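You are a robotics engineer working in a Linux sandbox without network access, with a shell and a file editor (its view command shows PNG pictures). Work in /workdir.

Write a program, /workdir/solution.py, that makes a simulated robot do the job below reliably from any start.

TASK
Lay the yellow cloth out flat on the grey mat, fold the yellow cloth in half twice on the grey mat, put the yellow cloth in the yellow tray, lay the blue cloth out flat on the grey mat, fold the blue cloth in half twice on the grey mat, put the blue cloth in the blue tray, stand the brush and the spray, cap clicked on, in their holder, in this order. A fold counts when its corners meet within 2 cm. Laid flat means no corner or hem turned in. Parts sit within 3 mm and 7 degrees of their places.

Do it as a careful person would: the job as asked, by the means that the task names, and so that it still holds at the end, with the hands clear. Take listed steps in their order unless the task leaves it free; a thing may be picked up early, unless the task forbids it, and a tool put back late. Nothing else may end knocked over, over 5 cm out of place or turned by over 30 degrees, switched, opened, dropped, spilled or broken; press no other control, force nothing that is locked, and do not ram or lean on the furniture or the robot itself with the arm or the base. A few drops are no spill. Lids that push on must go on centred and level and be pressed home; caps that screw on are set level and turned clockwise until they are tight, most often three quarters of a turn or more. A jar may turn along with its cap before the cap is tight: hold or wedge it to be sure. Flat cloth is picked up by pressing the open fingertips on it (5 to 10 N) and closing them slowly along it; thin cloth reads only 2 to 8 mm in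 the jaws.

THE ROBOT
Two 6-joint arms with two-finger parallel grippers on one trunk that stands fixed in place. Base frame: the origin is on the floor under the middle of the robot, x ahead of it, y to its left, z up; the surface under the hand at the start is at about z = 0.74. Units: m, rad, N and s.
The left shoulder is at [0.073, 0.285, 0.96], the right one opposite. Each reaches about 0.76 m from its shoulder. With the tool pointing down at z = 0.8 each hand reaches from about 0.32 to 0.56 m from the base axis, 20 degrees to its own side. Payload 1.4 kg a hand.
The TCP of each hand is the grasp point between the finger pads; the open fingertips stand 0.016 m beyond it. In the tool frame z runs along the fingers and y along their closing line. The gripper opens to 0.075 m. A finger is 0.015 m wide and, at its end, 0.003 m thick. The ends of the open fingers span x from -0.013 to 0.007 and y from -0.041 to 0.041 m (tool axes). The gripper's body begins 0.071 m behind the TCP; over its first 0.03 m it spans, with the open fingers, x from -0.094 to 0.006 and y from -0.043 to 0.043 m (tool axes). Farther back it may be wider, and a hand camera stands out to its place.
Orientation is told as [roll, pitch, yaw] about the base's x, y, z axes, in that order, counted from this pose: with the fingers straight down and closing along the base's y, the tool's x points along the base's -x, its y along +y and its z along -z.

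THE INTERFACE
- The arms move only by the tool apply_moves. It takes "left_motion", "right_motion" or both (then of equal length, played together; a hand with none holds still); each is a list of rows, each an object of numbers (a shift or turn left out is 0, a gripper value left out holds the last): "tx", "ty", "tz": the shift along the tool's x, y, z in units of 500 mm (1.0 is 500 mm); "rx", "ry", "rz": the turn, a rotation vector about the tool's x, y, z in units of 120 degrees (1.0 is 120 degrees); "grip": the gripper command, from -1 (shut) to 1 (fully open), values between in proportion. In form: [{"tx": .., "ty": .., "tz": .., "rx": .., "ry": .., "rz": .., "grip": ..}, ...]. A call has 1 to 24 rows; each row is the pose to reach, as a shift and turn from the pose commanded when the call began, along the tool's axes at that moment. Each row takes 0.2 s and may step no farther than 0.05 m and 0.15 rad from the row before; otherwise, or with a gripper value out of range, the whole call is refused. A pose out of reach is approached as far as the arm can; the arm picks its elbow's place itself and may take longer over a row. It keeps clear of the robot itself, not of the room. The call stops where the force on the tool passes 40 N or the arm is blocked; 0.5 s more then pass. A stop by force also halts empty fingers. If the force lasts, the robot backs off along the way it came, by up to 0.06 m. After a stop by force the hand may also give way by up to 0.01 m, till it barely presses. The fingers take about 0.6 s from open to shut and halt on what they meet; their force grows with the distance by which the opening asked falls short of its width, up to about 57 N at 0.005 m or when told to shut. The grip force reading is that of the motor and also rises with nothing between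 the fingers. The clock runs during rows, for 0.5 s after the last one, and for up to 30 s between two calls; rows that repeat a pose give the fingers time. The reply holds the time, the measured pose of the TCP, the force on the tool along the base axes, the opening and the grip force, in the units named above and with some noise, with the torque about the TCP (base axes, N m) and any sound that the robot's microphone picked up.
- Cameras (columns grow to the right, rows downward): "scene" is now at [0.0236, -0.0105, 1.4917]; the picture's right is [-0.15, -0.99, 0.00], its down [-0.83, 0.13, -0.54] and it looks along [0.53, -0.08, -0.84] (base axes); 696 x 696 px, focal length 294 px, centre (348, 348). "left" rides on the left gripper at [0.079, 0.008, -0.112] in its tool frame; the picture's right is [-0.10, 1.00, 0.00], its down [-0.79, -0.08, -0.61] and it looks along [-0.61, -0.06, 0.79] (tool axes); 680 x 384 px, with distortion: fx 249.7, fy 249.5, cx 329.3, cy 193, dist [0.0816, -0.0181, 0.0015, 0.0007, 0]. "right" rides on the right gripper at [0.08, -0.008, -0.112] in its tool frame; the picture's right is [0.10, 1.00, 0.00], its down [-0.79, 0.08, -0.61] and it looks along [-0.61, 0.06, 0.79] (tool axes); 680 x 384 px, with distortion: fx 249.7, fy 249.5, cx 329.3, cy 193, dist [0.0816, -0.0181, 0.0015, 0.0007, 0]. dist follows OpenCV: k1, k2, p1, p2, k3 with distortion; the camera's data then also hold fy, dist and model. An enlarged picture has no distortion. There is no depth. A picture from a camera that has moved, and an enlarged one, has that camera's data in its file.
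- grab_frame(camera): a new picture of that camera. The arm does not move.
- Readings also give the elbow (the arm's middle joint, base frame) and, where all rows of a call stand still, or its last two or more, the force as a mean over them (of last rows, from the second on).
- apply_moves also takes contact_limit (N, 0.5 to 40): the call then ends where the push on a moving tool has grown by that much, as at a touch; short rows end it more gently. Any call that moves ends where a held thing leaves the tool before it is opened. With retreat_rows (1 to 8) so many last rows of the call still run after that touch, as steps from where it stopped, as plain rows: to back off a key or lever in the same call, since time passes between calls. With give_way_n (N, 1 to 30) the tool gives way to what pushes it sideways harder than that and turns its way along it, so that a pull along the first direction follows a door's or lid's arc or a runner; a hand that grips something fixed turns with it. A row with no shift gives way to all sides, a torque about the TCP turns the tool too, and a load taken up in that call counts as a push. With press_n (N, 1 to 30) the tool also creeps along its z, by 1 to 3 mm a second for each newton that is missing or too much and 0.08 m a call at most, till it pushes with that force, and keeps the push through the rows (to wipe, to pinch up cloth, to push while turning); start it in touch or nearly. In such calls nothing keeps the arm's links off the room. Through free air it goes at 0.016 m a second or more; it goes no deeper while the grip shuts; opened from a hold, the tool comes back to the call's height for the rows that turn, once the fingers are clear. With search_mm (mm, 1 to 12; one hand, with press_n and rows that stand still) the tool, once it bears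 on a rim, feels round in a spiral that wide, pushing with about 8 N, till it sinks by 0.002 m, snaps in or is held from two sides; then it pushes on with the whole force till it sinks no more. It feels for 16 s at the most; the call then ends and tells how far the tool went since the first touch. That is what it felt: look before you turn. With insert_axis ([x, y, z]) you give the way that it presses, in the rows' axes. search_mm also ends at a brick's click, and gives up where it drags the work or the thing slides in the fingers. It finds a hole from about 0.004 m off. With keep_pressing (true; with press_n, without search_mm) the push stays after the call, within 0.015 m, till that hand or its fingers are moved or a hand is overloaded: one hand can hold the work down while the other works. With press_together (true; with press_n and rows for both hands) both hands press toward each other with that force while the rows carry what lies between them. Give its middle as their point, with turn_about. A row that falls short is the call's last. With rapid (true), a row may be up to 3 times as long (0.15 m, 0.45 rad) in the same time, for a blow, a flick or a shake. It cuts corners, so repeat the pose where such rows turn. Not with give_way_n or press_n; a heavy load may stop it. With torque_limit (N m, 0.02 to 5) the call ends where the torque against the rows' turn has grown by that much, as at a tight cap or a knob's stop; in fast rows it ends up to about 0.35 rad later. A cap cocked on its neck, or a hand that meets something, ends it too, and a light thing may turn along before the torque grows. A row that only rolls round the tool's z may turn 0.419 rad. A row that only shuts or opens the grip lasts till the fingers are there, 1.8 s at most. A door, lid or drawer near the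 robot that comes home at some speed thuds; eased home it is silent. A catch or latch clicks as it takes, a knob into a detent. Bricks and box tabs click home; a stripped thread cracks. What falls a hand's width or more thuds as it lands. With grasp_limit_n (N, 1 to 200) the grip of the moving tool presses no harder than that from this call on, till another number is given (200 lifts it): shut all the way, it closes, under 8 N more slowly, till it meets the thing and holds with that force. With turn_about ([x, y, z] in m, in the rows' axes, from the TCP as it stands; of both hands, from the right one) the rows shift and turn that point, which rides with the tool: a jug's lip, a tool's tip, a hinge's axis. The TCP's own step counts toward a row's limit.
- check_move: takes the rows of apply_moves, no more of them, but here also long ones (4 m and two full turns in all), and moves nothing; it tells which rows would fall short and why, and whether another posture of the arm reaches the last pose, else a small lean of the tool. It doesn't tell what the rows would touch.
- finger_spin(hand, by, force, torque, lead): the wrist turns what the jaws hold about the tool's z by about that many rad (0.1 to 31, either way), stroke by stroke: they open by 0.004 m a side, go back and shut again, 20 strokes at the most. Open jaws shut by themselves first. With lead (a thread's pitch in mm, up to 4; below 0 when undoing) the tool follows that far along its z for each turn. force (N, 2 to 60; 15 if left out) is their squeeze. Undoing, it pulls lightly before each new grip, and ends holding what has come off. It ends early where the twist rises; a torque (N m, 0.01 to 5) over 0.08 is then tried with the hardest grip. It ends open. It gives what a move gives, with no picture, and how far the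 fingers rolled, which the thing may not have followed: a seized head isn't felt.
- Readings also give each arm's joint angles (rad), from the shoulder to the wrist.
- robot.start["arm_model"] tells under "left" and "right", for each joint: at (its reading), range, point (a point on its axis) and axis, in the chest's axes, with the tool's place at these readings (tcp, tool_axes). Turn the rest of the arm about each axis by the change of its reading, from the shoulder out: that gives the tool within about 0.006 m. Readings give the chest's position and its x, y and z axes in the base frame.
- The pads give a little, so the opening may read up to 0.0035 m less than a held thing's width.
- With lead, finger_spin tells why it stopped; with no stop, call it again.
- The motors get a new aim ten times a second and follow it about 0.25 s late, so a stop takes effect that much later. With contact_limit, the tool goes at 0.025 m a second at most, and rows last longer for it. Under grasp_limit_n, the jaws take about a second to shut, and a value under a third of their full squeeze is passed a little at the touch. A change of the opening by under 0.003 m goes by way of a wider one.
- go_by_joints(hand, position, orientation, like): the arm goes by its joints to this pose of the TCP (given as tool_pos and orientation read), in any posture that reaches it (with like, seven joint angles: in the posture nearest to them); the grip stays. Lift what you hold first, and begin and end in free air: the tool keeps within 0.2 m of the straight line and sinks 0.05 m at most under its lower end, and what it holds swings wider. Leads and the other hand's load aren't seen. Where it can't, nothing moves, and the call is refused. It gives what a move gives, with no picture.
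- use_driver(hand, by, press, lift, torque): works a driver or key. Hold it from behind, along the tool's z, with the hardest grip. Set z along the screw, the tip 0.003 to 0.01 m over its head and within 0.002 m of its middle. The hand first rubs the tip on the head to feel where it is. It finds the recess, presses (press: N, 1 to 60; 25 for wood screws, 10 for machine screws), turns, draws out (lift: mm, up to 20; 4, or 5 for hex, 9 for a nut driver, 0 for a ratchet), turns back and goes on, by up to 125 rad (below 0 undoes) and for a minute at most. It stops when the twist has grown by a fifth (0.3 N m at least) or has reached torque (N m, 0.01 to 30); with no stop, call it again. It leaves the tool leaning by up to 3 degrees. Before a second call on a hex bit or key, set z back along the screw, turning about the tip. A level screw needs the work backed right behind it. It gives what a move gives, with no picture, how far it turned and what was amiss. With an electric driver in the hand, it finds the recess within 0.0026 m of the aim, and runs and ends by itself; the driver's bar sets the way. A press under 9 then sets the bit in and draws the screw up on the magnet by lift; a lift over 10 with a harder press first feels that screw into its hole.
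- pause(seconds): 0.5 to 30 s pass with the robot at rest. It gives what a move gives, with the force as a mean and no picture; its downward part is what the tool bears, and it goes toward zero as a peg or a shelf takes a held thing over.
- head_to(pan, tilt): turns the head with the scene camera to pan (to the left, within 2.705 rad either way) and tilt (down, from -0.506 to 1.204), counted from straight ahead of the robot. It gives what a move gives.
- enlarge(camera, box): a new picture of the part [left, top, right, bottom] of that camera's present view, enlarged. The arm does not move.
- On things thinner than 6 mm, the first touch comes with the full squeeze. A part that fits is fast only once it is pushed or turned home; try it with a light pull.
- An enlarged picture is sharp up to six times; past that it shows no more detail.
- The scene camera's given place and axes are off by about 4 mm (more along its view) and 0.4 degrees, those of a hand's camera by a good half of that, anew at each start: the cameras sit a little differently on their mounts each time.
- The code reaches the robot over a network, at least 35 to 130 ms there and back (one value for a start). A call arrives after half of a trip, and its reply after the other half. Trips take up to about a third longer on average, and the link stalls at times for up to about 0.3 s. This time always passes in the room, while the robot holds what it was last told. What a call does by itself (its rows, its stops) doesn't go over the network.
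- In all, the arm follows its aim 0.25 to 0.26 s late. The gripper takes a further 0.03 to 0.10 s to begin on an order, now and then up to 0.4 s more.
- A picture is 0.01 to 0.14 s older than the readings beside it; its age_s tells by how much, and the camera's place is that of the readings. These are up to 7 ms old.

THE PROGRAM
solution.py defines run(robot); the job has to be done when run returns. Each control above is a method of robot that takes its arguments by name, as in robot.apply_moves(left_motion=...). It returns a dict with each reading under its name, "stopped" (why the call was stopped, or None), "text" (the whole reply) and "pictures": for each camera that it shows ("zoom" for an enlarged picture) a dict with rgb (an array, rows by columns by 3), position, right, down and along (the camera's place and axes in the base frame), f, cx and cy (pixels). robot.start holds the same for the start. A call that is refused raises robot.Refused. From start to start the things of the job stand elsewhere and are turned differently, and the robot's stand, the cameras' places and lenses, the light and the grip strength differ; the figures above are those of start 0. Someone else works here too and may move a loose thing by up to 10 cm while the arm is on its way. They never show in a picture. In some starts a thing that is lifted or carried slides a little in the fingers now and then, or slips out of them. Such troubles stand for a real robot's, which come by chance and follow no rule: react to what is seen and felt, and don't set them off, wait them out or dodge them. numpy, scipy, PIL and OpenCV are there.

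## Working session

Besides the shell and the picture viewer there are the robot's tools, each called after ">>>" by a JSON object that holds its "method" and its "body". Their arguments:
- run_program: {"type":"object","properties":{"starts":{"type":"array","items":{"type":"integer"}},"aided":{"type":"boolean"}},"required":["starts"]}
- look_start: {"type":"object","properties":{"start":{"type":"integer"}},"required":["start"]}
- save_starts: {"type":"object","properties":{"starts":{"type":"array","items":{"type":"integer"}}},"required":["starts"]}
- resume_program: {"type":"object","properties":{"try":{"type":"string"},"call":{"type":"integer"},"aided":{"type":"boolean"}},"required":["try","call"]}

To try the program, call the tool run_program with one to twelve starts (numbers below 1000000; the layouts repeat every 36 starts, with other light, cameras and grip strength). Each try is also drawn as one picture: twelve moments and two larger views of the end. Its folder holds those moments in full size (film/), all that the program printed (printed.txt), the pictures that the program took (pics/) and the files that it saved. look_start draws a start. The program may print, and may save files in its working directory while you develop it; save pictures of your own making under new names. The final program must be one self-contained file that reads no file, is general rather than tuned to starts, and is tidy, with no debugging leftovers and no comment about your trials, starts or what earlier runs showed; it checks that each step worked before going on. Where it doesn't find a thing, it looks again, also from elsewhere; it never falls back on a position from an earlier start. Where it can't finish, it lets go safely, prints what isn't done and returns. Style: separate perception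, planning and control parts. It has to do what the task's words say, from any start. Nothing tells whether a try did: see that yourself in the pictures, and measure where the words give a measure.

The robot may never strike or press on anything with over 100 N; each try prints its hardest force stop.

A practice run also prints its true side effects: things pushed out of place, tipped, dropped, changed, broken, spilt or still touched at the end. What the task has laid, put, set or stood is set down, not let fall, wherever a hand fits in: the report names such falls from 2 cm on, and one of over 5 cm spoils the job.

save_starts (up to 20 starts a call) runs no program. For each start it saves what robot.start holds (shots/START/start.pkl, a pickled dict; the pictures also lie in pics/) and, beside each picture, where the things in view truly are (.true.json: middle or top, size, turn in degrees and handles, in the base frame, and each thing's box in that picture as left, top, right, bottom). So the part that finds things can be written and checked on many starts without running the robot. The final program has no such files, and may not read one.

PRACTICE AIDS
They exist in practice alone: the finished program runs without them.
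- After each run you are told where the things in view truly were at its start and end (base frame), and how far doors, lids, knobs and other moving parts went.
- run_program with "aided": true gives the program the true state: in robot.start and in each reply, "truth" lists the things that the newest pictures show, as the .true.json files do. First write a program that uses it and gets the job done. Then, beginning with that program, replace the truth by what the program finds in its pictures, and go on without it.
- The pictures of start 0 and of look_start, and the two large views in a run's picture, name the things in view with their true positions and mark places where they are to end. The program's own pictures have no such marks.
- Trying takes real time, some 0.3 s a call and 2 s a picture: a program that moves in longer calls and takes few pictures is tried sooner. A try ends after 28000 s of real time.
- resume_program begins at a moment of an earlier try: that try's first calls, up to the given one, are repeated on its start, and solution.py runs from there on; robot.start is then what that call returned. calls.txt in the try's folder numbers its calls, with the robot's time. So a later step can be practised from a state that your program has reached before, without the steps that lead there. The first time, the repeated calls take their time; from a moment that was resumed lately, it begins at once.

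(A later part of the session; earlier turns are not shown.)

```bash
cd /workdir && for s in 0 2 5 6 9 12 15; do echo "== $s"; grep -E "SEEN|FORCED|FAILED|DONE|Traceback|Error|   !" runs/024_start$s/log.txt | cut -c1-170; done
```

```text
== 0
SEEN yellow heap d003 A=293 len [167, 227, 130, 194] cgap [23, 23, 15, 16] hgap 20 tips [0.0, 0.0, 0.0, 0.0] over 164 [#42 t=41.9 real=109]
SEEN yellow dragged d005 A=475 len [253, 222, 177, 251] cgap [19, 24, 6, 9] hgap 14 tips [0.0, 0.0, 0.0, 0.9] over -21 [#53 t=63.0 real=152]
SEEN yellow stretch d007 A=583 len [250, 222, 251, 251] cgap [18, 15, 0, 1] hgap 12 tips [0.0, 0.0, 0.9, 0.9] over 16 [#65 t=81.1 real=186]
SEEN yellow stretch d009 A=612 len [248, 246, 246, 258] cgap [18, 15, 4, 4] hgap 9 tips [0.0, 0.0, 0.9, 0.9] over 15 [#76 t=98.7 real=216]
SEEN yellow laid d014 A=640 len [256, 248, 252, 258] cgap [14, 8, 1, 1] hgap 2 tips [0.0, 0.4, 0.9, 1.0] over -14 [#100 t=128.2 real=304]
SEEN yellow laid d019 A=646 len [258, 253, 252, 253] cgap [1, 3, 4, 1] hgap 5 tips [1.0, 0.9, 0.9, 1.0] over -31 [#123 t=158.4 real=416]
SEEN yellow fold1 d021 A=320 len [261, 119, 253, 130] cgap [3, 6, 2, 1] hgap 2 tips [1.0, 0.2, 0.9, 0.9] over -19 [#139 t=184.8 real=507]
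SEEN yellow fold2 d029 A=320 len [259, 123, 251, 130] cgap [2, 11, 0, 2] hgap 3 tips [1.0, 0.0, 0.9, 0.9] over -16 [#169 t=217.1 real=651]
   ! 178 apply_moves stopped in row 10 (left hand): the held thing left the tool; the commanded pose is now the measured one []
   ! 185 apply_moves stopped in row 9 (left hand): the held thing left the tool; the commanded pose is now the measured one []
   ! 194 apply_moves stopped in row 8 (left hand): the held thing left the tool; the commanded pose is now the measured one []
SEEN yellow fold2 d037 A=310 len [243, 126, 254, 125] cgap [0, 5, 3, 4] hgap 6 tips [1.0, 0.1, 0.8, 0.9] over -19 [#202 t=252.4 real=784]
SEEN yellow fold2 d045 A=191 len [133, 144, 139, 139] cgap [2, 1, 10, 6] hgap 8 tips [1.0, 1.0, 0.3, 0.6] over -49 [#229 t=279.7 real=914]
FORCED quartered
SEEN yellow stowed d051 A=190 len [133, 156, 152, 121] cgap [4, 1, 11, 7] hgap 9 tips [0.7, 1.0, 0.6, 0.0] over -56 [#257 t=309.3 real=1014]
SEEN yellow laid d056 A=365 len [139, 247, 164, 242] cgap [1, 7, 9, 16] hgap 8 tips [1.0, 0.9, 0.0, 0.0] over -37 [#282 t=340.4 real=1142]
   ! 295 apply_moves stopped in row 7 (left hand): the held thing left the tool; the commanded pose is now the measured one []
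   ! 306 apply_moves right hand out of reach, approached as far as the arm can row 2 (row 2: the arm would meet the other arm; short by 0.013 m and 0.035 rad) []
SEEN yellow laid d061 A=444 len [251, 239, 178, 226] cgap [29, 9, 23, 19] hgap 19 tips [0.0, 0.0, 0.0, 0.0] over -13 [#315 t=393.7 real=1332]
FAILED time
== 2
SEEN yellow heap d003 A=266 len [157, 241, 150, 151] cgap [20, 22, 35, 7] hgap 19 tips [0.0, 0.0, 0.0, 0.0] over 170 [#40 t=38.3 real=84]
SEEN yellow dragged d005 A=594 len [261, 242, 231, 249] cgap [3, 20, 8, 16] hgap 7 tips [1.0, 0.0, 0.9, 0.0] over 26 [#51 t=57.9 real=142]
SEEN yellow stretch d007 A=618 len [254, 243, 252, 250] cgap [3, 13, 1, 16] hgap 6 tips [1.0, 0.2, 0.9, 0.0] over 25 [#63 t=79.2 real=185]
SEEN yellow stretch d009 A=626 len [252, 251, 252, 248] cgap [3, 6, 1, 15] hgap 3 tips [1.0, 0.5, 1.0, 0.0] over 25 [#73 t=93.2 real=214]
SEEN yellow laid d014 A=635 len [252, 256, 255, 246] cgap [11, 1, 6, 1] hgap 3 tips [0.1, 0.9, 0.3, 1.0] over -38 [#96 t=125.9 real=317]
SEEN yellow laid d019 A=652 len [257, 253, 255, 258] cgap [1, 5, 0, 14] hgap 4 tips [1.0, 0.3, 1.0, 0.0] over -38 [#120 t=158.1 real=421]
SEEN yellow laid d024 A=610 len [226, 256, 257, 260] cgap [25, 1, 6, 5] hgap 24 tips [0.0, 1.0, 0.3, 0.9] over -3 [#145 t=192.3 real=561]
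SEEN yellow laid d029 A=621 len [232, 254, 256, 257] cgap [9, 1, 6, 1] hgap 7 tips [0.2, 0.9, 0.3, 1.0] over 8 [#169 t=223.8 real=680]
SEEN yellow stretch d031 A=629 len [246, 255, 253, 250] cgap [8, 0, 7, 0] hgap 3 tips [0.5, 1.0, 0.3, 1.0] over 10 [#181 t=241.0 real=715]
SEEN yellow corner_pull d033 A=642 len [253, 253, 253, 254] cgap [3, 1, 7, 1] hgap 2 tips [0.7, 1.0, 0.3, 1.0] over 13 [#193 t=256.1 real=743]
SEEN yellow shift d035 A=645 len [250, 254, 258, 253] cgap [2, 0, 7, 0] hgap 2 tips [0.7, 1.0, 0.4, 1.0] over -34 [#205 t=274.3 real=782]
SEEN yellow fold1 d037 A=317 len [259, 122, 256, 123] cgap [5, 7, 2, 2] hgap 7 tips [0.9, 0.2, 0.5, 1.0] over -24 [#222 t=303.9 real=886]
SEEN yellow fold2 d045 A=193 len [150, 125, 151, 143] cgap [8, 9, 12, 9] hgap 11 tips [1.0, 0.4, 0.0, 0.3] over -33 [#249 t=331.5 real=1016]
FORCED quartered
SEEN yellow stowed d051 A=188 len [143, 151, 125, 140] cgap [11, 3, 16, 13] hgap 10 tips [0.5, 0.9, 0.0, 0.0] over -47 [#277 t=362.5 real=1113]
FAILED time
== 5
SEEN yellow heap d003 A=292 len [193, 203, 147, 186] cgap [33, 21, 22, 9] hgap 23 tips [0.0, 0.0, 0.0, 0.0] over 221 [#42 t=38.6 real=93]
SEEN yellow dragged d005 A=515 len [272, 255, 171, 248] cgap [28, 20, 1, 2] hgap 15 tips [0.0, 0.0, 0.0, 0.9] over 28 [#58 t=66.0 real=177]
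SEEN yellow stretch d007 A=609 len [254, 239, 253, 249] cgap [27, 9, 1, 1] hgap 15 tips [0.0, 0.7, 0.7, 0.9] over 28 [#69 t=83.0 real=213]
SEEN yellow stretch d009 A=618 len [248, 254, 250, 250] cgap [25, 11, 1, 3] hgap 12 tips [0.0, 0.9, 0.6, 1.0] over 22 [#81 t=99.8 real=244]
SEEN yellow dragged d011 A=190 len [266, 41, 205, 141] cgap [19, 11, 1, 16] hgap 14 tips [0.0, 0.0, 0.0, 0.0] over -36 [#107 t=147.6 real=354]
SEEN yellow dragged d013 A=311 len [203, 248, 203, 248] cgap [125, 23, 18, 37] hgap 91 tips [0.0, 0.0, 0.0, 0.0] over -13 [#120 t=164.7 real=410]
SEEN yellow dragged d015 A=270 len [145, 114, 385, 220] cgap [5, 10, 27, 66] hgap 19 tips [1.0, 0.0, 0.0, 0.0] over -32 [#136 t=190.3 real=509]
SEEN yellow dragged d017 A=512 len [196, 266, 260, 218] cgap [3, 16, 36, 13] hgap 27 tips [0.0, 0.0, 0.0, 0.8] over 7 [#150 t=207.8 real=571]
SEEN yellow laid d022 A=577 len [209, 255, 252, 256] cgap [6, 3, 27, 5] hgap 12 tips [0.0, 0.9, 0.0, 1.0] over -21 [#174 t=240.6 real=688]
SEEN yellow stretch d024 A=588 len [220, 251, 255, 252] cgap [3, 4, 24, 4] hgap 8 tips [0.9, 0.9, 0.0, 1.0] over -25 [#186 t=263.5 real=735]
SEEN yellow corner_pull d026 A=596 len [250, 228, 253, 249] cgap [1, 4, 4, 16] hgap 4 tips [1.0, 0.9, 0.8, 0.0] over -23 [#198 t=289.1 real=793]
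SEEN yellow stretch d028 A=617 len [247, 248, 246, 258] cgap [3, 12, 4, 13] hgap 8 tips [1.0, 0.8, 0.9, 0.0] over -30 [#210 t=310.9 real=846]
FORCED flat
SEEN yellow fold1 d030 A=324 len [270, 124, 254, 133] cgap [27, 3, 10, 6] hgap 17 tips [0.0, 0.8, 0.2, 0.1] over -9 [#224 t=335.8 real=929]
   ! 230 apply_moves stopped in row 5 (right hand): the held thing left the tool; the commanded pose is now the measured one []
SEEN yellow dragged d032 A=316 len [250, 121, 260, 133] cgap [19, 1, 11, 10] hgap 14 tips [0.0, 0.9, 0.1, 0.5] over -16 [#238 t=361.9 real=982]
FAILED time
== 6
SEEN yellow heap d003 A=288 len [158, 240, 139, 177] cgap [22, 29, 16, 14] hgap 26 tips [0.0, 0.0, 0.0, 0.0] over 131 [#42 t=41.8 real=108]
SEEN yellow dragged d005 A=549 len [260, 224, 209, 259] cgap [5, 15, 6, 5] hgap 7 tips [1.0, 0.1, 0.7, 1.0] over -17 [#53 t=63.8 real=147]
SEEN yellow stretch d007 A=549 len [259, 221, 211, 261] cgap [5, 14, 5, 6] hgap 7 tips [1.0, 0.1, 0.8, 1.0] over -17 [#65 t=81.8 real=183]
SEEN yellow dragged d009 A=230 len [146, 233, 146, 233] cgap [82, 18, 5, 27] hgap 65 tips [0.0, 0.0, 0.6, 0.0] over -19 [#77 t=106.4 real=242]
SEEN yellow dragged d011 A=226 len [50, 232, 160, 214] cgap [2, 10, 14, 18] hgap 13 tips [0.0, 0.0, 0.4, 0.0] over 38 [#88 t=125.6 real=291]
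SEEN yellow dragged d013 A=236 len [83, 309, 157, 178] cgap [9, 6, 31, 4] hgap 14 tips [0.0, 0.6, 0.0, 0.0] over -13 [#102 t=148.1 real=371]
SEEN yellow dragged d015 A=217 len [103, 306, 128, 172] cgap [9, 17, 12, 14] hgap 14 tips [0.0, 0.0, 0.7, 0.0] over -18 [#113 t=169.6 real=453]
SEEN yellow dragged d017 A=251 len [155, 278, 155, 278] cgap [69, 42, 32, 61] hgap 77 tips [0.0, 0.0, 0.0, 0.0] over 12 [#125 t=189.6 real=525]
SEEN yellow dragged d019 A=318 len [180, 286, 180, 286] cgap [80, 13, 80, 15] hgap 74 tips [0.0, 0.0, 0.0, 0.0] over 11 [#136 t=206.4 real=577]
SEEN yellow dragged d021 A=195 len [305, 103, 305, 103] cgap [15, 38, 43, 61] hgap 47 tips [0.0, 0.0, 0.0, 0.0] over -7 [#148 t=227.0 real=639]
SEEN yellow dragged d023 A=223 len [164, 313, 42, 216] cgap [17, 32, 7, 0] hgap 14 tips [0.0, 0.0, 0.8, 0.0] over 4 [#159 t=243.7 real=690]
SEEN yellow dragged d025 A=232 len [99, 233, 139, 236] cgap [11, 7, 5, 17] hgap 11 tips [0.0, 0.3, 0.3, 0.8] over -22 [#173 t=267.4 real=775]
SEEN yellow dragged d027 A=214 len [137, 273, 137, 273] cgap [86, 5, 49, 44] hgap 63 tips [0.0, 0.4, 0.0, 0.0] over 51 [#186 t=285.6 real=845]
SEEN yellow dragged d029 A=268 len [238, 140, 194, 121] cgap [4, 24, 22, 12] hgap 17 tips [0.0, 0.0, 0.0, 0.4] over 8 [#198 t=306.0 real=908]
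SEEN yellow dragged d031 A=293 len [200, 154, 268, 139] cgap [1, 18, 16, 33] hgap 18 tips [0.0, 0.0, 0.0, 0.0] over 7 [#211 t=324.3 real=969]
SEEN yellow dragged d033 A=256 len [120, 244, 133, 211] cgap [6, 32, 13, 32] hgap 18 tips [0.0, 0.0, 0.0, 0.0] over -19 [#223 t=345.4 real=1026]
SEEN yellow dragged d035 A=315 len [253, 131, 225, 143] cgap [17, 14, 19, 4] hgap 13 tips [0.0, 0.4, 0.0, 0.6] over 1 [#234 t=361.2 real=1072]
FAILED time
== 9
SEEN yellow heap d003 A=302 len [188, 236, 131, 184] cgap [31, 32, 20, 12] hgap 28 tips [0.0, 0.0, 0.0, 0.0] over 186 [#42 t=39.8 real=104]
SEEN yellow dragged d005 A=552 len [269, 232, 208, 256] cgap [5, 28, 17, 8] hgap 18 tips [1.0, 0.0, 0.0, 0.8] over 10 [#54 t=58.9 real=150]
SEEN yellow laid d010 A=640 len [259, 251, 250, 257] cgap [1, 14, 1, 16] hgap 4 tips [1.0, 0.0, 0.9, 0.0] over -33 [#78 t=89.2 real=235]
SEEN yellow laid d015 A=645 len [259, 250, 251, 260] cgap [0, 14, 1, 15] hgap 5 tips [0.9, 0.0, 0.9, 0.0] over -37 [#102 t=121.6 real=335]
SEEN yellow laid d020 A=621 len [258, 245, 253, 248] cgap [4, 2, 10, 7] hgap 7 tips [0.9, 1.0, 0.5, 0.8] over -2 [#127 t=156.1 real=465]
SEEN yellow corner_pull d022 A=645 len [255, 259, 255, 250] cgap [4, 3, 2, 5] hgap 4 tips [0.9, 1.0, 0.9, 0.9] over -1 [#139 t=171.9 real=508]
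SEEN yellow fold1 d024 A=328 len [256, 132, 259, 125] cgap [2, 5, 11, 3] hgap 5 tips [0.9, 0.8, 0.0, 0.8] over -17 [#154 t=197.3 real=600]
SEEN yellow fold2 d032 A=325 len [258, 132, 252, 124] cgap [3, 6, 3, 3] hgap 4 tips [1.0, 0.6, 0.1, 0.7] over -17 [#187 t=231.8 real=739]
SEEN yellow fold2 d040 A=322 len [256, 131, 250, 124] cgap [2, 7, 3, 3] hgap 3 tips [1.0, 0.2, 0.1, 0.7] over -17 [#220 t=267.4 real=906]
SEEN yellow fold2 d048 A=318 len [258, 133, 242, 124] cgap [3, 12, 2, 3] hgap 8 tips [1.0, 0.4, 0.1, 0.7] over -16 [#253 t=301.9 real=1042]
FORCED quartered
SEEN yellow stowed d053 A=90 len [123, 48, 135, 95] cgap [4, 0, 1, 0] hgap 1 tips [0.8, 1.0, 0.0, 0.0] over 142 [#269 t=323.2 real=1130]
SEEN yellow dragged d055 A=391 len [213, 267, 213, 267] cgap [7, 28, 117, 14] hgap 86 tips [1.0, 0.0, 0.0, 0.3] over -19 [#284 t=344.7 real=1192]
SEEN yellow laid d060 A=543 len [224, 255, 208, 254] cgap [4, 21, 2, 5] hgap 8 tips [0.9, 0.0, 0.9, 1.0] over -25 [#309 t=375.5 real=1311]
FAILED time
== 12
SEEN yellow heap d003 A=305 len [221, 108, 211, 198] cgap [39, 6, 16, 30] hgap 27 tips [0.0, 0.0, 0.0, 0.0] over 160 [#42 t=41.8 real=111]
SEEN yellow dragged d005 A=541 len [248, 238, 205, 259] cgap [2, 15, 30, 7] hgap 21 tips [1.0, 0.0, 0.0, 1.0] over -18 [#54 t=65.7 real=158]
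SEEN yellow laid d010 A=641 len [255, 249, 252, 258] cgap [1, 11, 2, 4] hgap 2 tips [0.9, 0.1, 0.8, 0.9] over -30 [#76 t=94.0 real=243]
SEEN yellow laid d015 A=642 len [255, 250, 252, 258] cgap [2, 12, 3, 3] hgap 3 tips [0.9, 0.1, 0.9, 1.0] over -31 [#100 t=124.8 real=335]
SEEN yellow laid d020 A=645 len [256, 251, 253, 257] cgap [1, 12, 2, 3] hgap 3 tips [1.0, 0.1, 0.9, 1.0] over -27 [#122 t=153.9 real=456]
SEEN yellow laid d025 A=585 len [256, 226, 254, 234] cgap [1, 1, 7, 1] hgap 5 tips [0.9, 1.0, 0.8, 1.0] over -14 [#146 t=187.2 real=590]
SEEN yellow stretch d027 A=587 len [254, 234, 250, 231] cgap [1, 3, 0, 0] hgap 2 tips [0.8, 0.8, 0.9, 1.0] over -13 [#158 t=204.1 real=628]
SEEN yellow laid d032 A=530 len [255, 187, 253, 230] cgap [2, 1, 0, 1] hgap 8 tips [0.9, 0.7, 0.9, 0.9] over -31 [#182 t=243.2 real=756]
SEEN yellow stretch d034 A=510 len [245, 191, 249, 224] cgap [4, 4, 1, 1] hgap 4 tips [0.8, 0.9, 0.9, 0.9] over -32 [#194 t=264.2 real=811]
SEEN yellow laid d039 A=587 len [230, 254, 234, 252] cgap [2, 6, 2, 2] hgap 2 tips [0.9, 0.9, 1.0, 0.9] over -30 [#219 t=297.0 real=932]
FORCED flat
SEEN yellow fold1 d041 A=342 len [261, 138, 249, 134] cgap [6, 8, 4, 1] hgap 4 tips [0.9, 0.6, 0.9, 1.0] over -23 [#236 t=325.3 real=1017]
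FORCED halved
SEEN yellow fold2 d049 A=186 len [124, 141, 149, 139] cgap [13, 6, 12, 6] hgap 10 tips [0.0, 0.7, 0.7, 0.9] over -27 [#260 t=351.8 real=1139]
FORCED quartered
SEEN yellow stowed d055 A=192 len [141, 145, 146, 132] cgap [8, 14, 5, 12] hgap 7 tips [0.8, 0.0, 0.9, 0.0] over -46 [#289 t=382.2 real=1227]
FAILED time
== 15
SEEN yellow heap d003 A=278 len [168, 210, 151, 169] cgap [16, 22, 20, 12] hgap 30 tips [0.0, 0.0, 0.0, 0.0] over 235 [#38 t=35.3 real=81]
SEEN yellow dragged d005 A=581 len [252, 245, 225, 249] cgap [17, 9, 2, 2] hgap 13 tips [0.0, 0.4, 0.5, 0.9] over -1 [#55 t=61.3 real=156]
SEEN yellow stretch d007 A=624 len [256, 249, 253, 246] cgap [17, 8, 5, 1] hgap 5 tips [0.0, 0.3, 0.6, 0.9] over -2 [#67 t=82.6 real=199]
SEEN yellow laid d012 A=637 len [254, 254, 251, 252] cgap [1, 14, 6, 4] hgap 2 tips [1.0, 0.0, 0.4, 0.7] over -16 [#92 t=115.8 real=295]
SEEN yellow laid d017 A=639 len [253, 251, 254, 255] cgap [14, 6, 4, 1] hgap 2 tips [0.0, 0.5, 0.7, 1.0] over -16 [#116 t=146.7 real=392]
SEEN yellow laid d022 A=640 len [253, 254, 256, 249] cgap [1, 4, 2, 0] hgap 2 tips [1.0, 0.8, 1.0, 0.9] over -23 [#141 t=184.4 real=532]
SEEN yellow fold1 d024 A=339 len [260, 131, 274, 128] cgap [6, 17, 15, 6] hgap 16 tips [1.0, 0.0, 0.0, 0.2] over -18 [#157 t=216.1 real=644]
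SEEN yellow laid d029 A=317 len [235, 131, 252, 148] cgap [5, 5, 13, 31] hgap 22 tips [1.0, 0.1, 0.8, 0.0] over -9 [#181 t=249.1 real=765]
SEEN yellow laid d034 A=344 len [141, 249, 152, 251] cgap [10, 19, 23, 8] hgap 16 tips [0.0, 0.0, 0.0, 1.0] over 1 [#205 t=282.7 real=929]
SEEN yellow dragged d036 A=295 len [149, 239, 147, 239] cgap [17, 30, 3, 34] hgap 22 tips [0.0, 0.0, 0.0, 0.0] over 10 [#219 t=303.5 real=988]
SEEN yellow dragged d038 A=296 len [146, 228, 139, 220] cgap [30, 23, 20, 7] hgap 26 tips [0.0, 0.0, 0.0, 1.0] over -9 [#231 t=325.7 real=1060]
SEEN yellow laid d043 A=566 len [218, 252, 251, 248] cgap [25, 6, 3, 6] hgap 23 tips [0.0, 0.7, 0.8, 0.9] over 7 [#256 t=359.4 real=1200]
FAILED time
```

```bash
cd /workdir && for s in 1 4 24 13 7; do echo "== $s"; grep -E "SEEN|FORCED|FAILED|DONE|Traceback|Error|   !" runs/024_start$s/log.txt | cut -c1-170; done
```

```text
== 1
SEEN blue heap d003 A=168 len [226, 99, 134, 162] cgap [33, 11, 5, 3] hgap 17 tips [0.0, 0.0, 0.8, 0.8] over 235 [#42 t=39.9 real=91]
SEEN blue dragged d005 A=539 len [241, 206, 255, 239] cgap [1, 5, 18, 27] hgap 16 tips [0.8, 0.4, 0.0, 0.0] over -14 [#56 t=61.9 real=165]
SEEN blue laid d010 A=600 len [219, 256, 257, 253] cgap [4, 1, 8, 0] hgap 4 tips [0.9, 0.8, 0.4, 1.0] over -5 [#78 t=96.5 real=271]
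SEEN blue stretch d012 A=639 len [255, 256, 249, 253] cgap [7, 1, 8, 3] hgap 4 tips [0.9, 0.9, 0.5, 1.0] over -3 [#90 t=113.1 real=302]
SEEN blue fold1 d014 A=308 len [123, 260, 123, 251] cgap [4, 7, 12, 5] hgap 8 tips [0.9, 0.0, 0.6, 0.9] over -9 [#106 t=139.0 real=375]
FORCED halved
SEEN blue fold2 d022 A=204 len [203, 223, 117, 118] cgap [0, 83, 4, 2] hgap 31 tips [0.9, 0.0, 0.1, 1.0] over -15 [#133 t=166.4 real=512]
FORCED quartered
SEEN stowed None
DONE [#149 t=187.2 real=614]
SEEN yellow heap d028 A=313 len [194, 221, 132, 192] cgap [21, 25, 16, 15] hgap 32 tips [0.0, 0.0, 0.0, 0.0] over 190 [#151 t=187.2 real=618]
SEEN yellow dragged d030 A=578 len [265, 248, 208, 253] cgap [1, 25, 0, 16] hgap 13 tips [1.0, 0.0, 0.4, 0.0] over -8 [#164 t=205.9 real=669]
SEEN yellow stretch d032 A=621 len [258, 245, 250, 249] cgap [0, 19, 2, 18] hgap 5 tips [1.0, 0.0, 0.9, 0.0] over 20 [#176 t=229.5 real=716]
SEEN yellow corner_pull d034 A=610 len [246, 244, 247, 253] cgap [2, 3, 1, 20] hgap 4 tips [1.0, 0.4, 0.9, 0.0] over 22 [#188 t=245.9 real=752]
   ! 189 apply_moves stopped in row 12 (left hand): the force on the tool passed its limit at 40 N (the readings are from after the stop); the commanded pose is now the m
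SEEN yellow laid d036 A=611 len [246, 244, 248, 253] cgap [2, 3, 2, 21] hgap 4 tips [1.0, 0.4, 0.9, 0.0] over 22 [#194 t=255.3 real=772]
   ! 207 apply_moves stopped in row 1 (left hand): the arm was blocked; the commanded pose is now the measured one []
SEEN yellow laid d041 A=393 len [248, 199, 219, 160] cgap [29, 1, 28, 3] hgap 19 tips [0.0, 1.0, 0.0, 0.1] over 66 [#225 t=299.9 real=929]
SEEN yellow laid d046 A=468 len [256, 219, 175, 230] cgap [13, 16, 4, 6] hgap 11 tips [1.0, 0.0, 0.7, 0.1] over -16 [#250 t=337.3 real=1075]
SEEN yellow stretch d048 A=533 len [253, 224, 216, 233] cgap [5, 16, 3, 2] hgap 10 tips [1.0, 0.0, 0.8, 0.3] over -16 [#262 t=356.6 real=1119]
FAILED time
== 4
SEEN blue heap d003 A=220 len [194, 124, 134, 189] cgap [20, 16, 3, 12] hgap 28 tips [0.0, 0.0, 0.8, 0.0] over 209 [#42 t=39.9 real=103]
SEEN blue dragged d005 A=595 len [245, 229, 257, 260] cgap [0, 8, 20, 32] hgap 21 tips [0.9, 0.2, 0.0, 0.0] over 59 [#55 t=63.1 real=164]
SEEN blue laid d010 A=567 len [259, 239, 255, 204] cgap [0, 10, 1, 10] hgap 11 tips [1.0, 0.0, 1.0, 0.4] over -13 [#77 t=91.8 real=244]
SEEN blue stretch d012 A=646 len [257, 254, 254, 254] cgap [2, 6, 1, 9] hgap 5 tips [0.9, 0.3, 1.0, 0.6] over -7 [#88 t=108.0 real=277]
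SEEN blue fold1 d014 A=315 len [112, 262, 132, 265] cgap [2, 12, 14, 9] hgap 8 tips [1.0, 0.2, 0.0, 0.6] over -9 [#105 t=136.2 real=354]
FORCED halved
   ! 112 apply_moves stopped in row 10 (right hand): the held thing left the tool; the commanded pose is now the measured one []
   ! 129 apply_moves stopped in row 10 (right hand): the held thing left the tool; the commanded pose is now the measured one []
SEEN blue fold2 d022 A=315 len [118, 260, 133, 252] cgap [5, 15, 9, 7] hgap 7 tips [0.7, 0.0, 0.4, 0.6] over -10 [#136 t=166.8 real=493]
FORCED quartered
SEEN blue laid d026 A=282 len [93, 255, 140, 255] cgap [17, 12, 11, 6] hgap 14 tips [0.0, 1.0, 0.3, 1.0] over -32 [#158 t=198.6 real=647]
SEEN blue dragged d028 A=236 len [264, 145, 264, 145] cgap [35, 44, 26, 82] hgap 59 tips [0.0, 0.0, 0.0, 0.0] over 22 [#172 t=220.1 real=711]
SEEN blue laid d033 A=362 len [188, 110, 229, 334] cgap [15, 21, 8, 38] hgap 24 tips [0.1, 0.0, 0.0, 0.0] over 13 [#197 t=250.5 real=852]
SEEN blue laid d038 A=300 len [309, 137, 118, 197] cgap [22, 5, 18, 5] hgap 26 tips [0.0, 0.0, 0.0, 0.0] over -19 [#221 t=279.5 real=998]
SEEN blue laid d043 A=285 len [338, 158, 110, 183] cgap [26, 20, 11, 8] hgap 21 tips [0.0, 0.0, 0.0, 0.0] over -22 [#246 t=311.3 real=1146]
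SEEN blue dragged d045 A=341 len [212, 123, 165, 345] cgap [34, 5, 20, 28] hgap 24 tips [0.0, 0.0, 0.0, 0.0] over -8 [#259 t=330.1 real=1188]
SEEN blue dragged d047 A=197 len [269, 119, 269, 119] cgap [16, 14, 36, 69] hgap 54 tips [0.0, 0.8, 0.0, 0.0] over -30 [#272 t=356.2 real=1271]
FAILED time
== 24
SEEN blue heap d003 A=146 len [160, 165, 279, 42] cgap [1, 9, 52, 0] hgap 17 tips [0.0, 0.0, 0.0, 0.7] over 212 [#42 t=43.0 real=112]
SEEN blue dragged d005 A=427 len [253, 226, 198, 177] cgap [8, 17, 33, 17] hgap 22 tips [0.9, 0.0, 0.0, 0.0] over 31 [#53 t=63.8 real=176]
SEEN blue laid d010 A=647 len [260, 254, 250, 256] cgap [1, 11, 0, 8] hgap 3 tips [1.0, 0.0, 1.0, 0.7] over -28 [#77 t=94.6 real=267]
SEEN blue corner_pull d012 A=644 len [256, 251, 254, 255] cgap [1, 12, 1, 0] hgap 3 tips [1.0, 0.0, 1.0, 0.9] over -32 [#88 t=109.2 real=294]
SEEN blue laid d017 A=611 len [264, 271, 253, 207] cgap [1, 12, 3, 1] hgap 8 tips [0.9, 1.0, 0.5, 1.0] over -27 [#112 t=141.6 real=412]
   ! 113 apply_moves left hand out of reach, approached as far as the arm can row 13 (row 13: the arm would meet the other arm; short by 0.007 m and 0.0 rad) []
   ! 114 apply_moves left hand out of reach, approached as far as the arm can row 1 (row 1: the arm would meet the other arm; short by 0.011 m and 0.017 rad) []
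   ! 116 apply_moves left hand out of reach, approached as far as the arm can row 1 (row 1: the arm would meet the other arm; short by 0.015 m and 0.0 rad) []
   ! 118 apply_moves stopped in row 1 (left hand): the arm was blocked (arm near the other arm); the commanded pose is now the measured one []
   ! 119 apply_moves left hand out of reach, approached as far as the arm can row 1 (row 1: the arm would meet the other arm; short by 0.003 m and 0.0 rad) []
SEEN blue stretch d019 A=606 len [259, 261, 256, 213] cgap [2, 6, 4, 1] hgap 6 tips [0.6, 1.0, 0.6, 1.0] over -20 [#126 t=160.1 real=460]
   ! 133 apply_moves stopped in row 6 (right hand): the held thing left the tool; the commanded pose is now the measured one []
SEEN blue laid d024 A=612 len [244, 251, 256, 241] cgap [6, 5, 3, 5] hgap 8 tips [0.9, 0.3, 0.9, 0.5] over -7 [#152 t=196.1 real=617]
SEEN blue stretch d026 A=619 len [242, 247, 257, 252] cgap [4, 6, 4, 5] hgap 6 tips [1.0, 0.3, 0.9, 0.6] over -7 [#163 t=211.8 real=651]
SEEN blue corner_pull d028 A=634 len [250, 251, 256, 248] cgap [4, 1, 1, 5] hgap 3 tips [1.0, 0.9, 0.9, 0.6] over -4 [#175 t=227.5 real=681]
SEEN blue fold1 d030 A=314 len [258, 121, 250, 129] cgap [2, 5, 9, 3] hgap 11 tips [1.0, 1.0, 0.0, 0.7] over -31 [#191 t=258.7 real=775]
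FORCED halved
SEEN blue fold2 d038 A=173 len [151, 118, 121, 147] cgap [25, 4, 4, 1] hgap 19 tips [0.0, 0.6, 0.0, 0.9] over -68 [#218 t=286.7 real=914]
FORCED quartered
SEEN stowed None
DONE [#234 t=308.1 real=998]
== 13
SEEN blue heap d003 A=177 len [93, 119, 179, 191] cgap [12, 7, 1, 23] hgap 20 tips [0.0, 0.0, 0.0, 0.0] over 215 [#40 t=39.3 real=105]
SEEN blue dragged d005 A=331 len [268, 157, 233, 160] cgap [7, 15, 14, 38] hgap 27 tips [0.0, 1.0, 0.0, 0.0] over 5 [#52 t=60.8 real=166]
SEEN blue dragged d007 A=291 len [181, 216, 181, 216] cgap [11, 83, 3, 5] hgap 59 tips [0.9, 0.0, 0.8, 0.8] over -24 [#66 t=82.7 real=222]
SEEN blue laid d012 A=499 len [239, 184, 249, 249] cgap [22, 35, 1, 4] hgap 35 tips [0.0, 0.0, 1.0, 1.0] over -23 [#90 t=114.5 real=340]
SEEN blue laid d017 A=513 len [230, 210, 253, 235] cgap [14, 38, 2, 2] hgap 31 tips [1.0, 0.0, 1.0, 1.0] over -23 [#114 t=145.9 real=487]
SEEN blue laid d022 A=435 len [181, 209, 210, 241] cgap [16, 2, 2, 1] hgap 9 tips [0.0, 0.0, 1.0, 1.0] over -10 [#139 t=179.2 real=617]
SEEN blue dragged d024 A=558 len [253, 216, 243, 244] cgap [28, 7, 10, 2] hgap 19 tips [0.0, 0.4, 0.1, 1.0] over 5 [#153 t=198.8 real=665]
SEEN blue laid d029 A=525 len [234, 198, 252, 251] cgap [22, 26, 8, 1] hgap 22 tips [0.0, 0.0, 0.2, 1.0] over -19 [#177 t=231.4 real=785]
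SEEN blue laid d034 A=505 len [230, 191, 249, 255] cgap [30, 36, 7, 0] hgap 30 tips [0.0, 0.0, 0.2, 0.9] over -11 [#199 t=262.0 real=906]
   ! 205 apply_moves stopped in row 7 (left hand): the force on the tool passed its limit at 41 N (the readings are from after the stop); the commanded pose is now the me
   ! 206 apply_moves stopped in row 5 (left hand): the force on the tool passed its limit at 45 N (the readings are from after the stop); the commanded pose is now the me
SEEN blue dragged d036 A=498 len [192, 204, 268, 258] cgap [32, 3, 22, 5] hgap 29 tips [0.0, 0.0, 0.0, 0.9] over -16 [#214 t=285.6 real=946]
SEEN blue laid d041 A=526 len [246, 254, 236, 205] cgap [2, 22, 23, 6] hgap 41 tips [1.0, 0.0, 0.0, 0.3] over -15 [#239 t=319.6 real=1066]
SEEN blue laid d046 A=526 len [260, 217, 241, 209] cgap [7, 6, 11, 3] hgap 10 tips [0.9, 0.9, 0.0, 1.0] over -21 [#264 t=359.2 real=1226]
FAILED time
== 7
SEEN blue heap d003 A=198 len [208, 142, 208, 142] cgap [8, 23, 30, 78] hgap 67 tips [0.1, 0.0, 0.0, 0.0] over 178 [#42 t=40.9 real=109]
SEEN blue dragged d005 A=409 len [236, 165, 183, 252] cgap [14, 15, 1, 19] hgap 9 tips [0.8, 0.5, 0.1, 0.0] over 39 [#53 t=62.2 real=160]
SEEN blue laid d010 A=639 len [246, 252, 257, 257] cgap [5, 1, 8, 1] hgap 3 tips [0.9, 0.9, 0.6, 1.0] over -29 [#77 t=92.1 real=248]
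SEEN blue fold1 d012 A=330 len [128, 256, 132, 253] cgap [3, 2, 7, 4] hgap 8 tips [0.6, 0.9, 0.1, 0.9] over -23 [#91 t=116.2 real=331]
FORCED halved
SEEN blue fold2 d020 A=316 len [118, 255, 135, 241] cgap [1, 2, 11, 1] hgap 11 tips [0.4, 1.0, 0.0, 1.0] over -23 [#122 t=149.9 real=495]
FORCED quartered
SEEN blue laid d024 A=368 len [277, 73, 224, 255] cgap [27, 3, 1, 29] hgap 21 tips [0.0, 0.9, 0.0, 0.0] over -35 [#144 t=184.7 real=647]
SEEN blue laid d029 A=413 len [94, 226, 260, 284] cgap [1, 3, 26, 27] hgap 20 tips [0.9, 0.0, 0.0, 0.0] over -34 [#166 t=213.4 real=771]
SEEN blue laid d034 A=647 len [252, 250, 257, 258] cgap [0, 0, 2, 10] hgap 2 tips [0.9, 0.2, 0.9, 0.0] over -28 [#190 t=244.2 real=891]
   ! 209 apply_moves stopped in row 13 (left hand): the arm was blocked; the commanded pose is now the measured one []
SEEN blue laid d039 A=565 len [263, 215, 237, 237] cgap [3, 2, 4, 7] hgap 7 tips [1.0, 0.9, 0.6, 0.0] over -24 [#215 t=276.9 real=1004]
SEEN blue stretch d041 A=558 len [255, 217, 236, 233] cgap [4, 5, 0, 8] hgap 17 tips [1.0, 0.7, 0.0, 0.0] over -23 [#227 t=293.1 real=1042]
SEEN blue laid d046 A=563 len [203, 253, 241, 259] cgap [1, 5, 2, 7] hgap 3 tips [0.9, 0.0, 0.9, 0.9] over 10 [#252 t=323.6 real=1151]
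SEEN blue stretch d048 A=624 len [244, 251, 247, 257] cgap [3, 3, 2, 1] hgap 3 tips [0.7, 0.0, 0.9, 1.0] over 12 [#264 t=340.6 real=1194]
FORCED flat
SEEN blue fold1 d050 A=329 len [130, 257, 132, 254] cgap [6, 8, 14, 3] hgap 9 tips [0.2, 0.4, 0.0, 0.9] over -28 [#280 t=366.2 real=1279]
FORCED halved
SEEN blue fold2 d058 A=318 len [124, 252, 133, 249] cgap [2, 10, 4, 11] hgap 10 tips [0.2, 0.2, 0.2, 0.7] over -25 [#313 t=401.0 real=1414]
FORCED quartered
FAILED time
```

```bash
cd /workdir && cat dev/seq.py; ls runs/024_start0 | head -100
```

```text
"""seq.py out run starts pattern width maxcols: one row per start."""
import sys,glob,re
from PIL import Image,ImageDraw
out,run,starts,pat,w,mc=sys.argv[1:7]; w=int(w); mc=int(mc); rows=[]
for s in starts.split(','):
    fs=[f for f in sorted(glob.glob(f'/workdir/runs/{run}_start{s}/d*.jpg')) if re.search(pat,f.split('/')[-1])]
    rows+=[(s,fs[k:k+mc]) for k in range(0,len(fs),mc)]
W=Image.new('RGB',(w*max(len(f) for _,f in rows),w*len(rows)))
for r,(s,fs) in enumerate(rows):
    for c,f in enumerate(fs):
        i=Image.open(f).convert('RGB'); k=w/max(i.size); i=i.resize((int(i.size[0]*k),int(i.size[1]*k)),Image.LANCZOS); ImageDraw.Draw(i).text((2,1),s+' '+f.split('/')[-1][1:-4],fill=(255,80,255)); W.paste(i,(c*w,r*w))
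W.save(out)
calls.txt
d001_items.pk
d002_heap.pk
d003_heap.jpg
d004_dragged.pk
d005_dragged.jpg
d006_stretch.pk
d007_stretch.jpg
d008_stretch.pk
d009_stretch.jpg
d010_air.jpg
d011_snap_top.jpg
d012_snap_spread.jpg
d013_laid.pk
d014_laid.jpg
d015_air.jpg
d016_snap_top.jpg
d017_snap_spread.jpg
d018_laid.pk
d019_laid.jpg
d020_fold1.pk
d021_fold1.jpg
d022_snap_landed.jpg
d023_snap_closed.jpg
d024_snap_landed.jpg
d025_snap_closed.jpg
d026_snap_landed.jpg
d027_snap_closed.jpg
d028_fold2.pk
d029_fold2.jpg
d030_snap_landed.jpg
d031_snap_closed.jpg
d032_snap_landed.jpg
d033_snap_closed.jpg
d034_snap_landed.jpg
d035_snap_closed.jpg
d036_fold2.pk
d037_fold2.jpg
d038_snap_landed.jpg
d039_snap_closed.jpg
d040_snap_lifted.jpg
d041_air.jpg
d042_snap_down.jpg
d043_snap_free.jpg
d044_fold2.pk
d045_fold2.jpg
d046_empty.pk
d047_snap_closed.jpg
d048_snap_closed.jpg
d049_snap_closed.jpg
d050_stowed.pk
d051_stowed.jpg
d052_air.jpg
d053_snap_top.jpg
d054_snap_spread.jpg
d055_laid.pk
d056_laid.jpg
d057_air.jpg
d058_snap_top.jpg
d059_snap_spread.jpg
d060_laid.pk
d061_laid.jpg
film
film.png
log.txt
pics
printed.txt
solution.py
texts.txt
```

```bash
cd /workdir && python3 dev/seq.py /tmp/a.png 024 0,2,6,9 'heap|dragged|laid|stretch|corner_pull|shift|fold1|fold2|stowed' 200 10
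```

```text
(no output)
```

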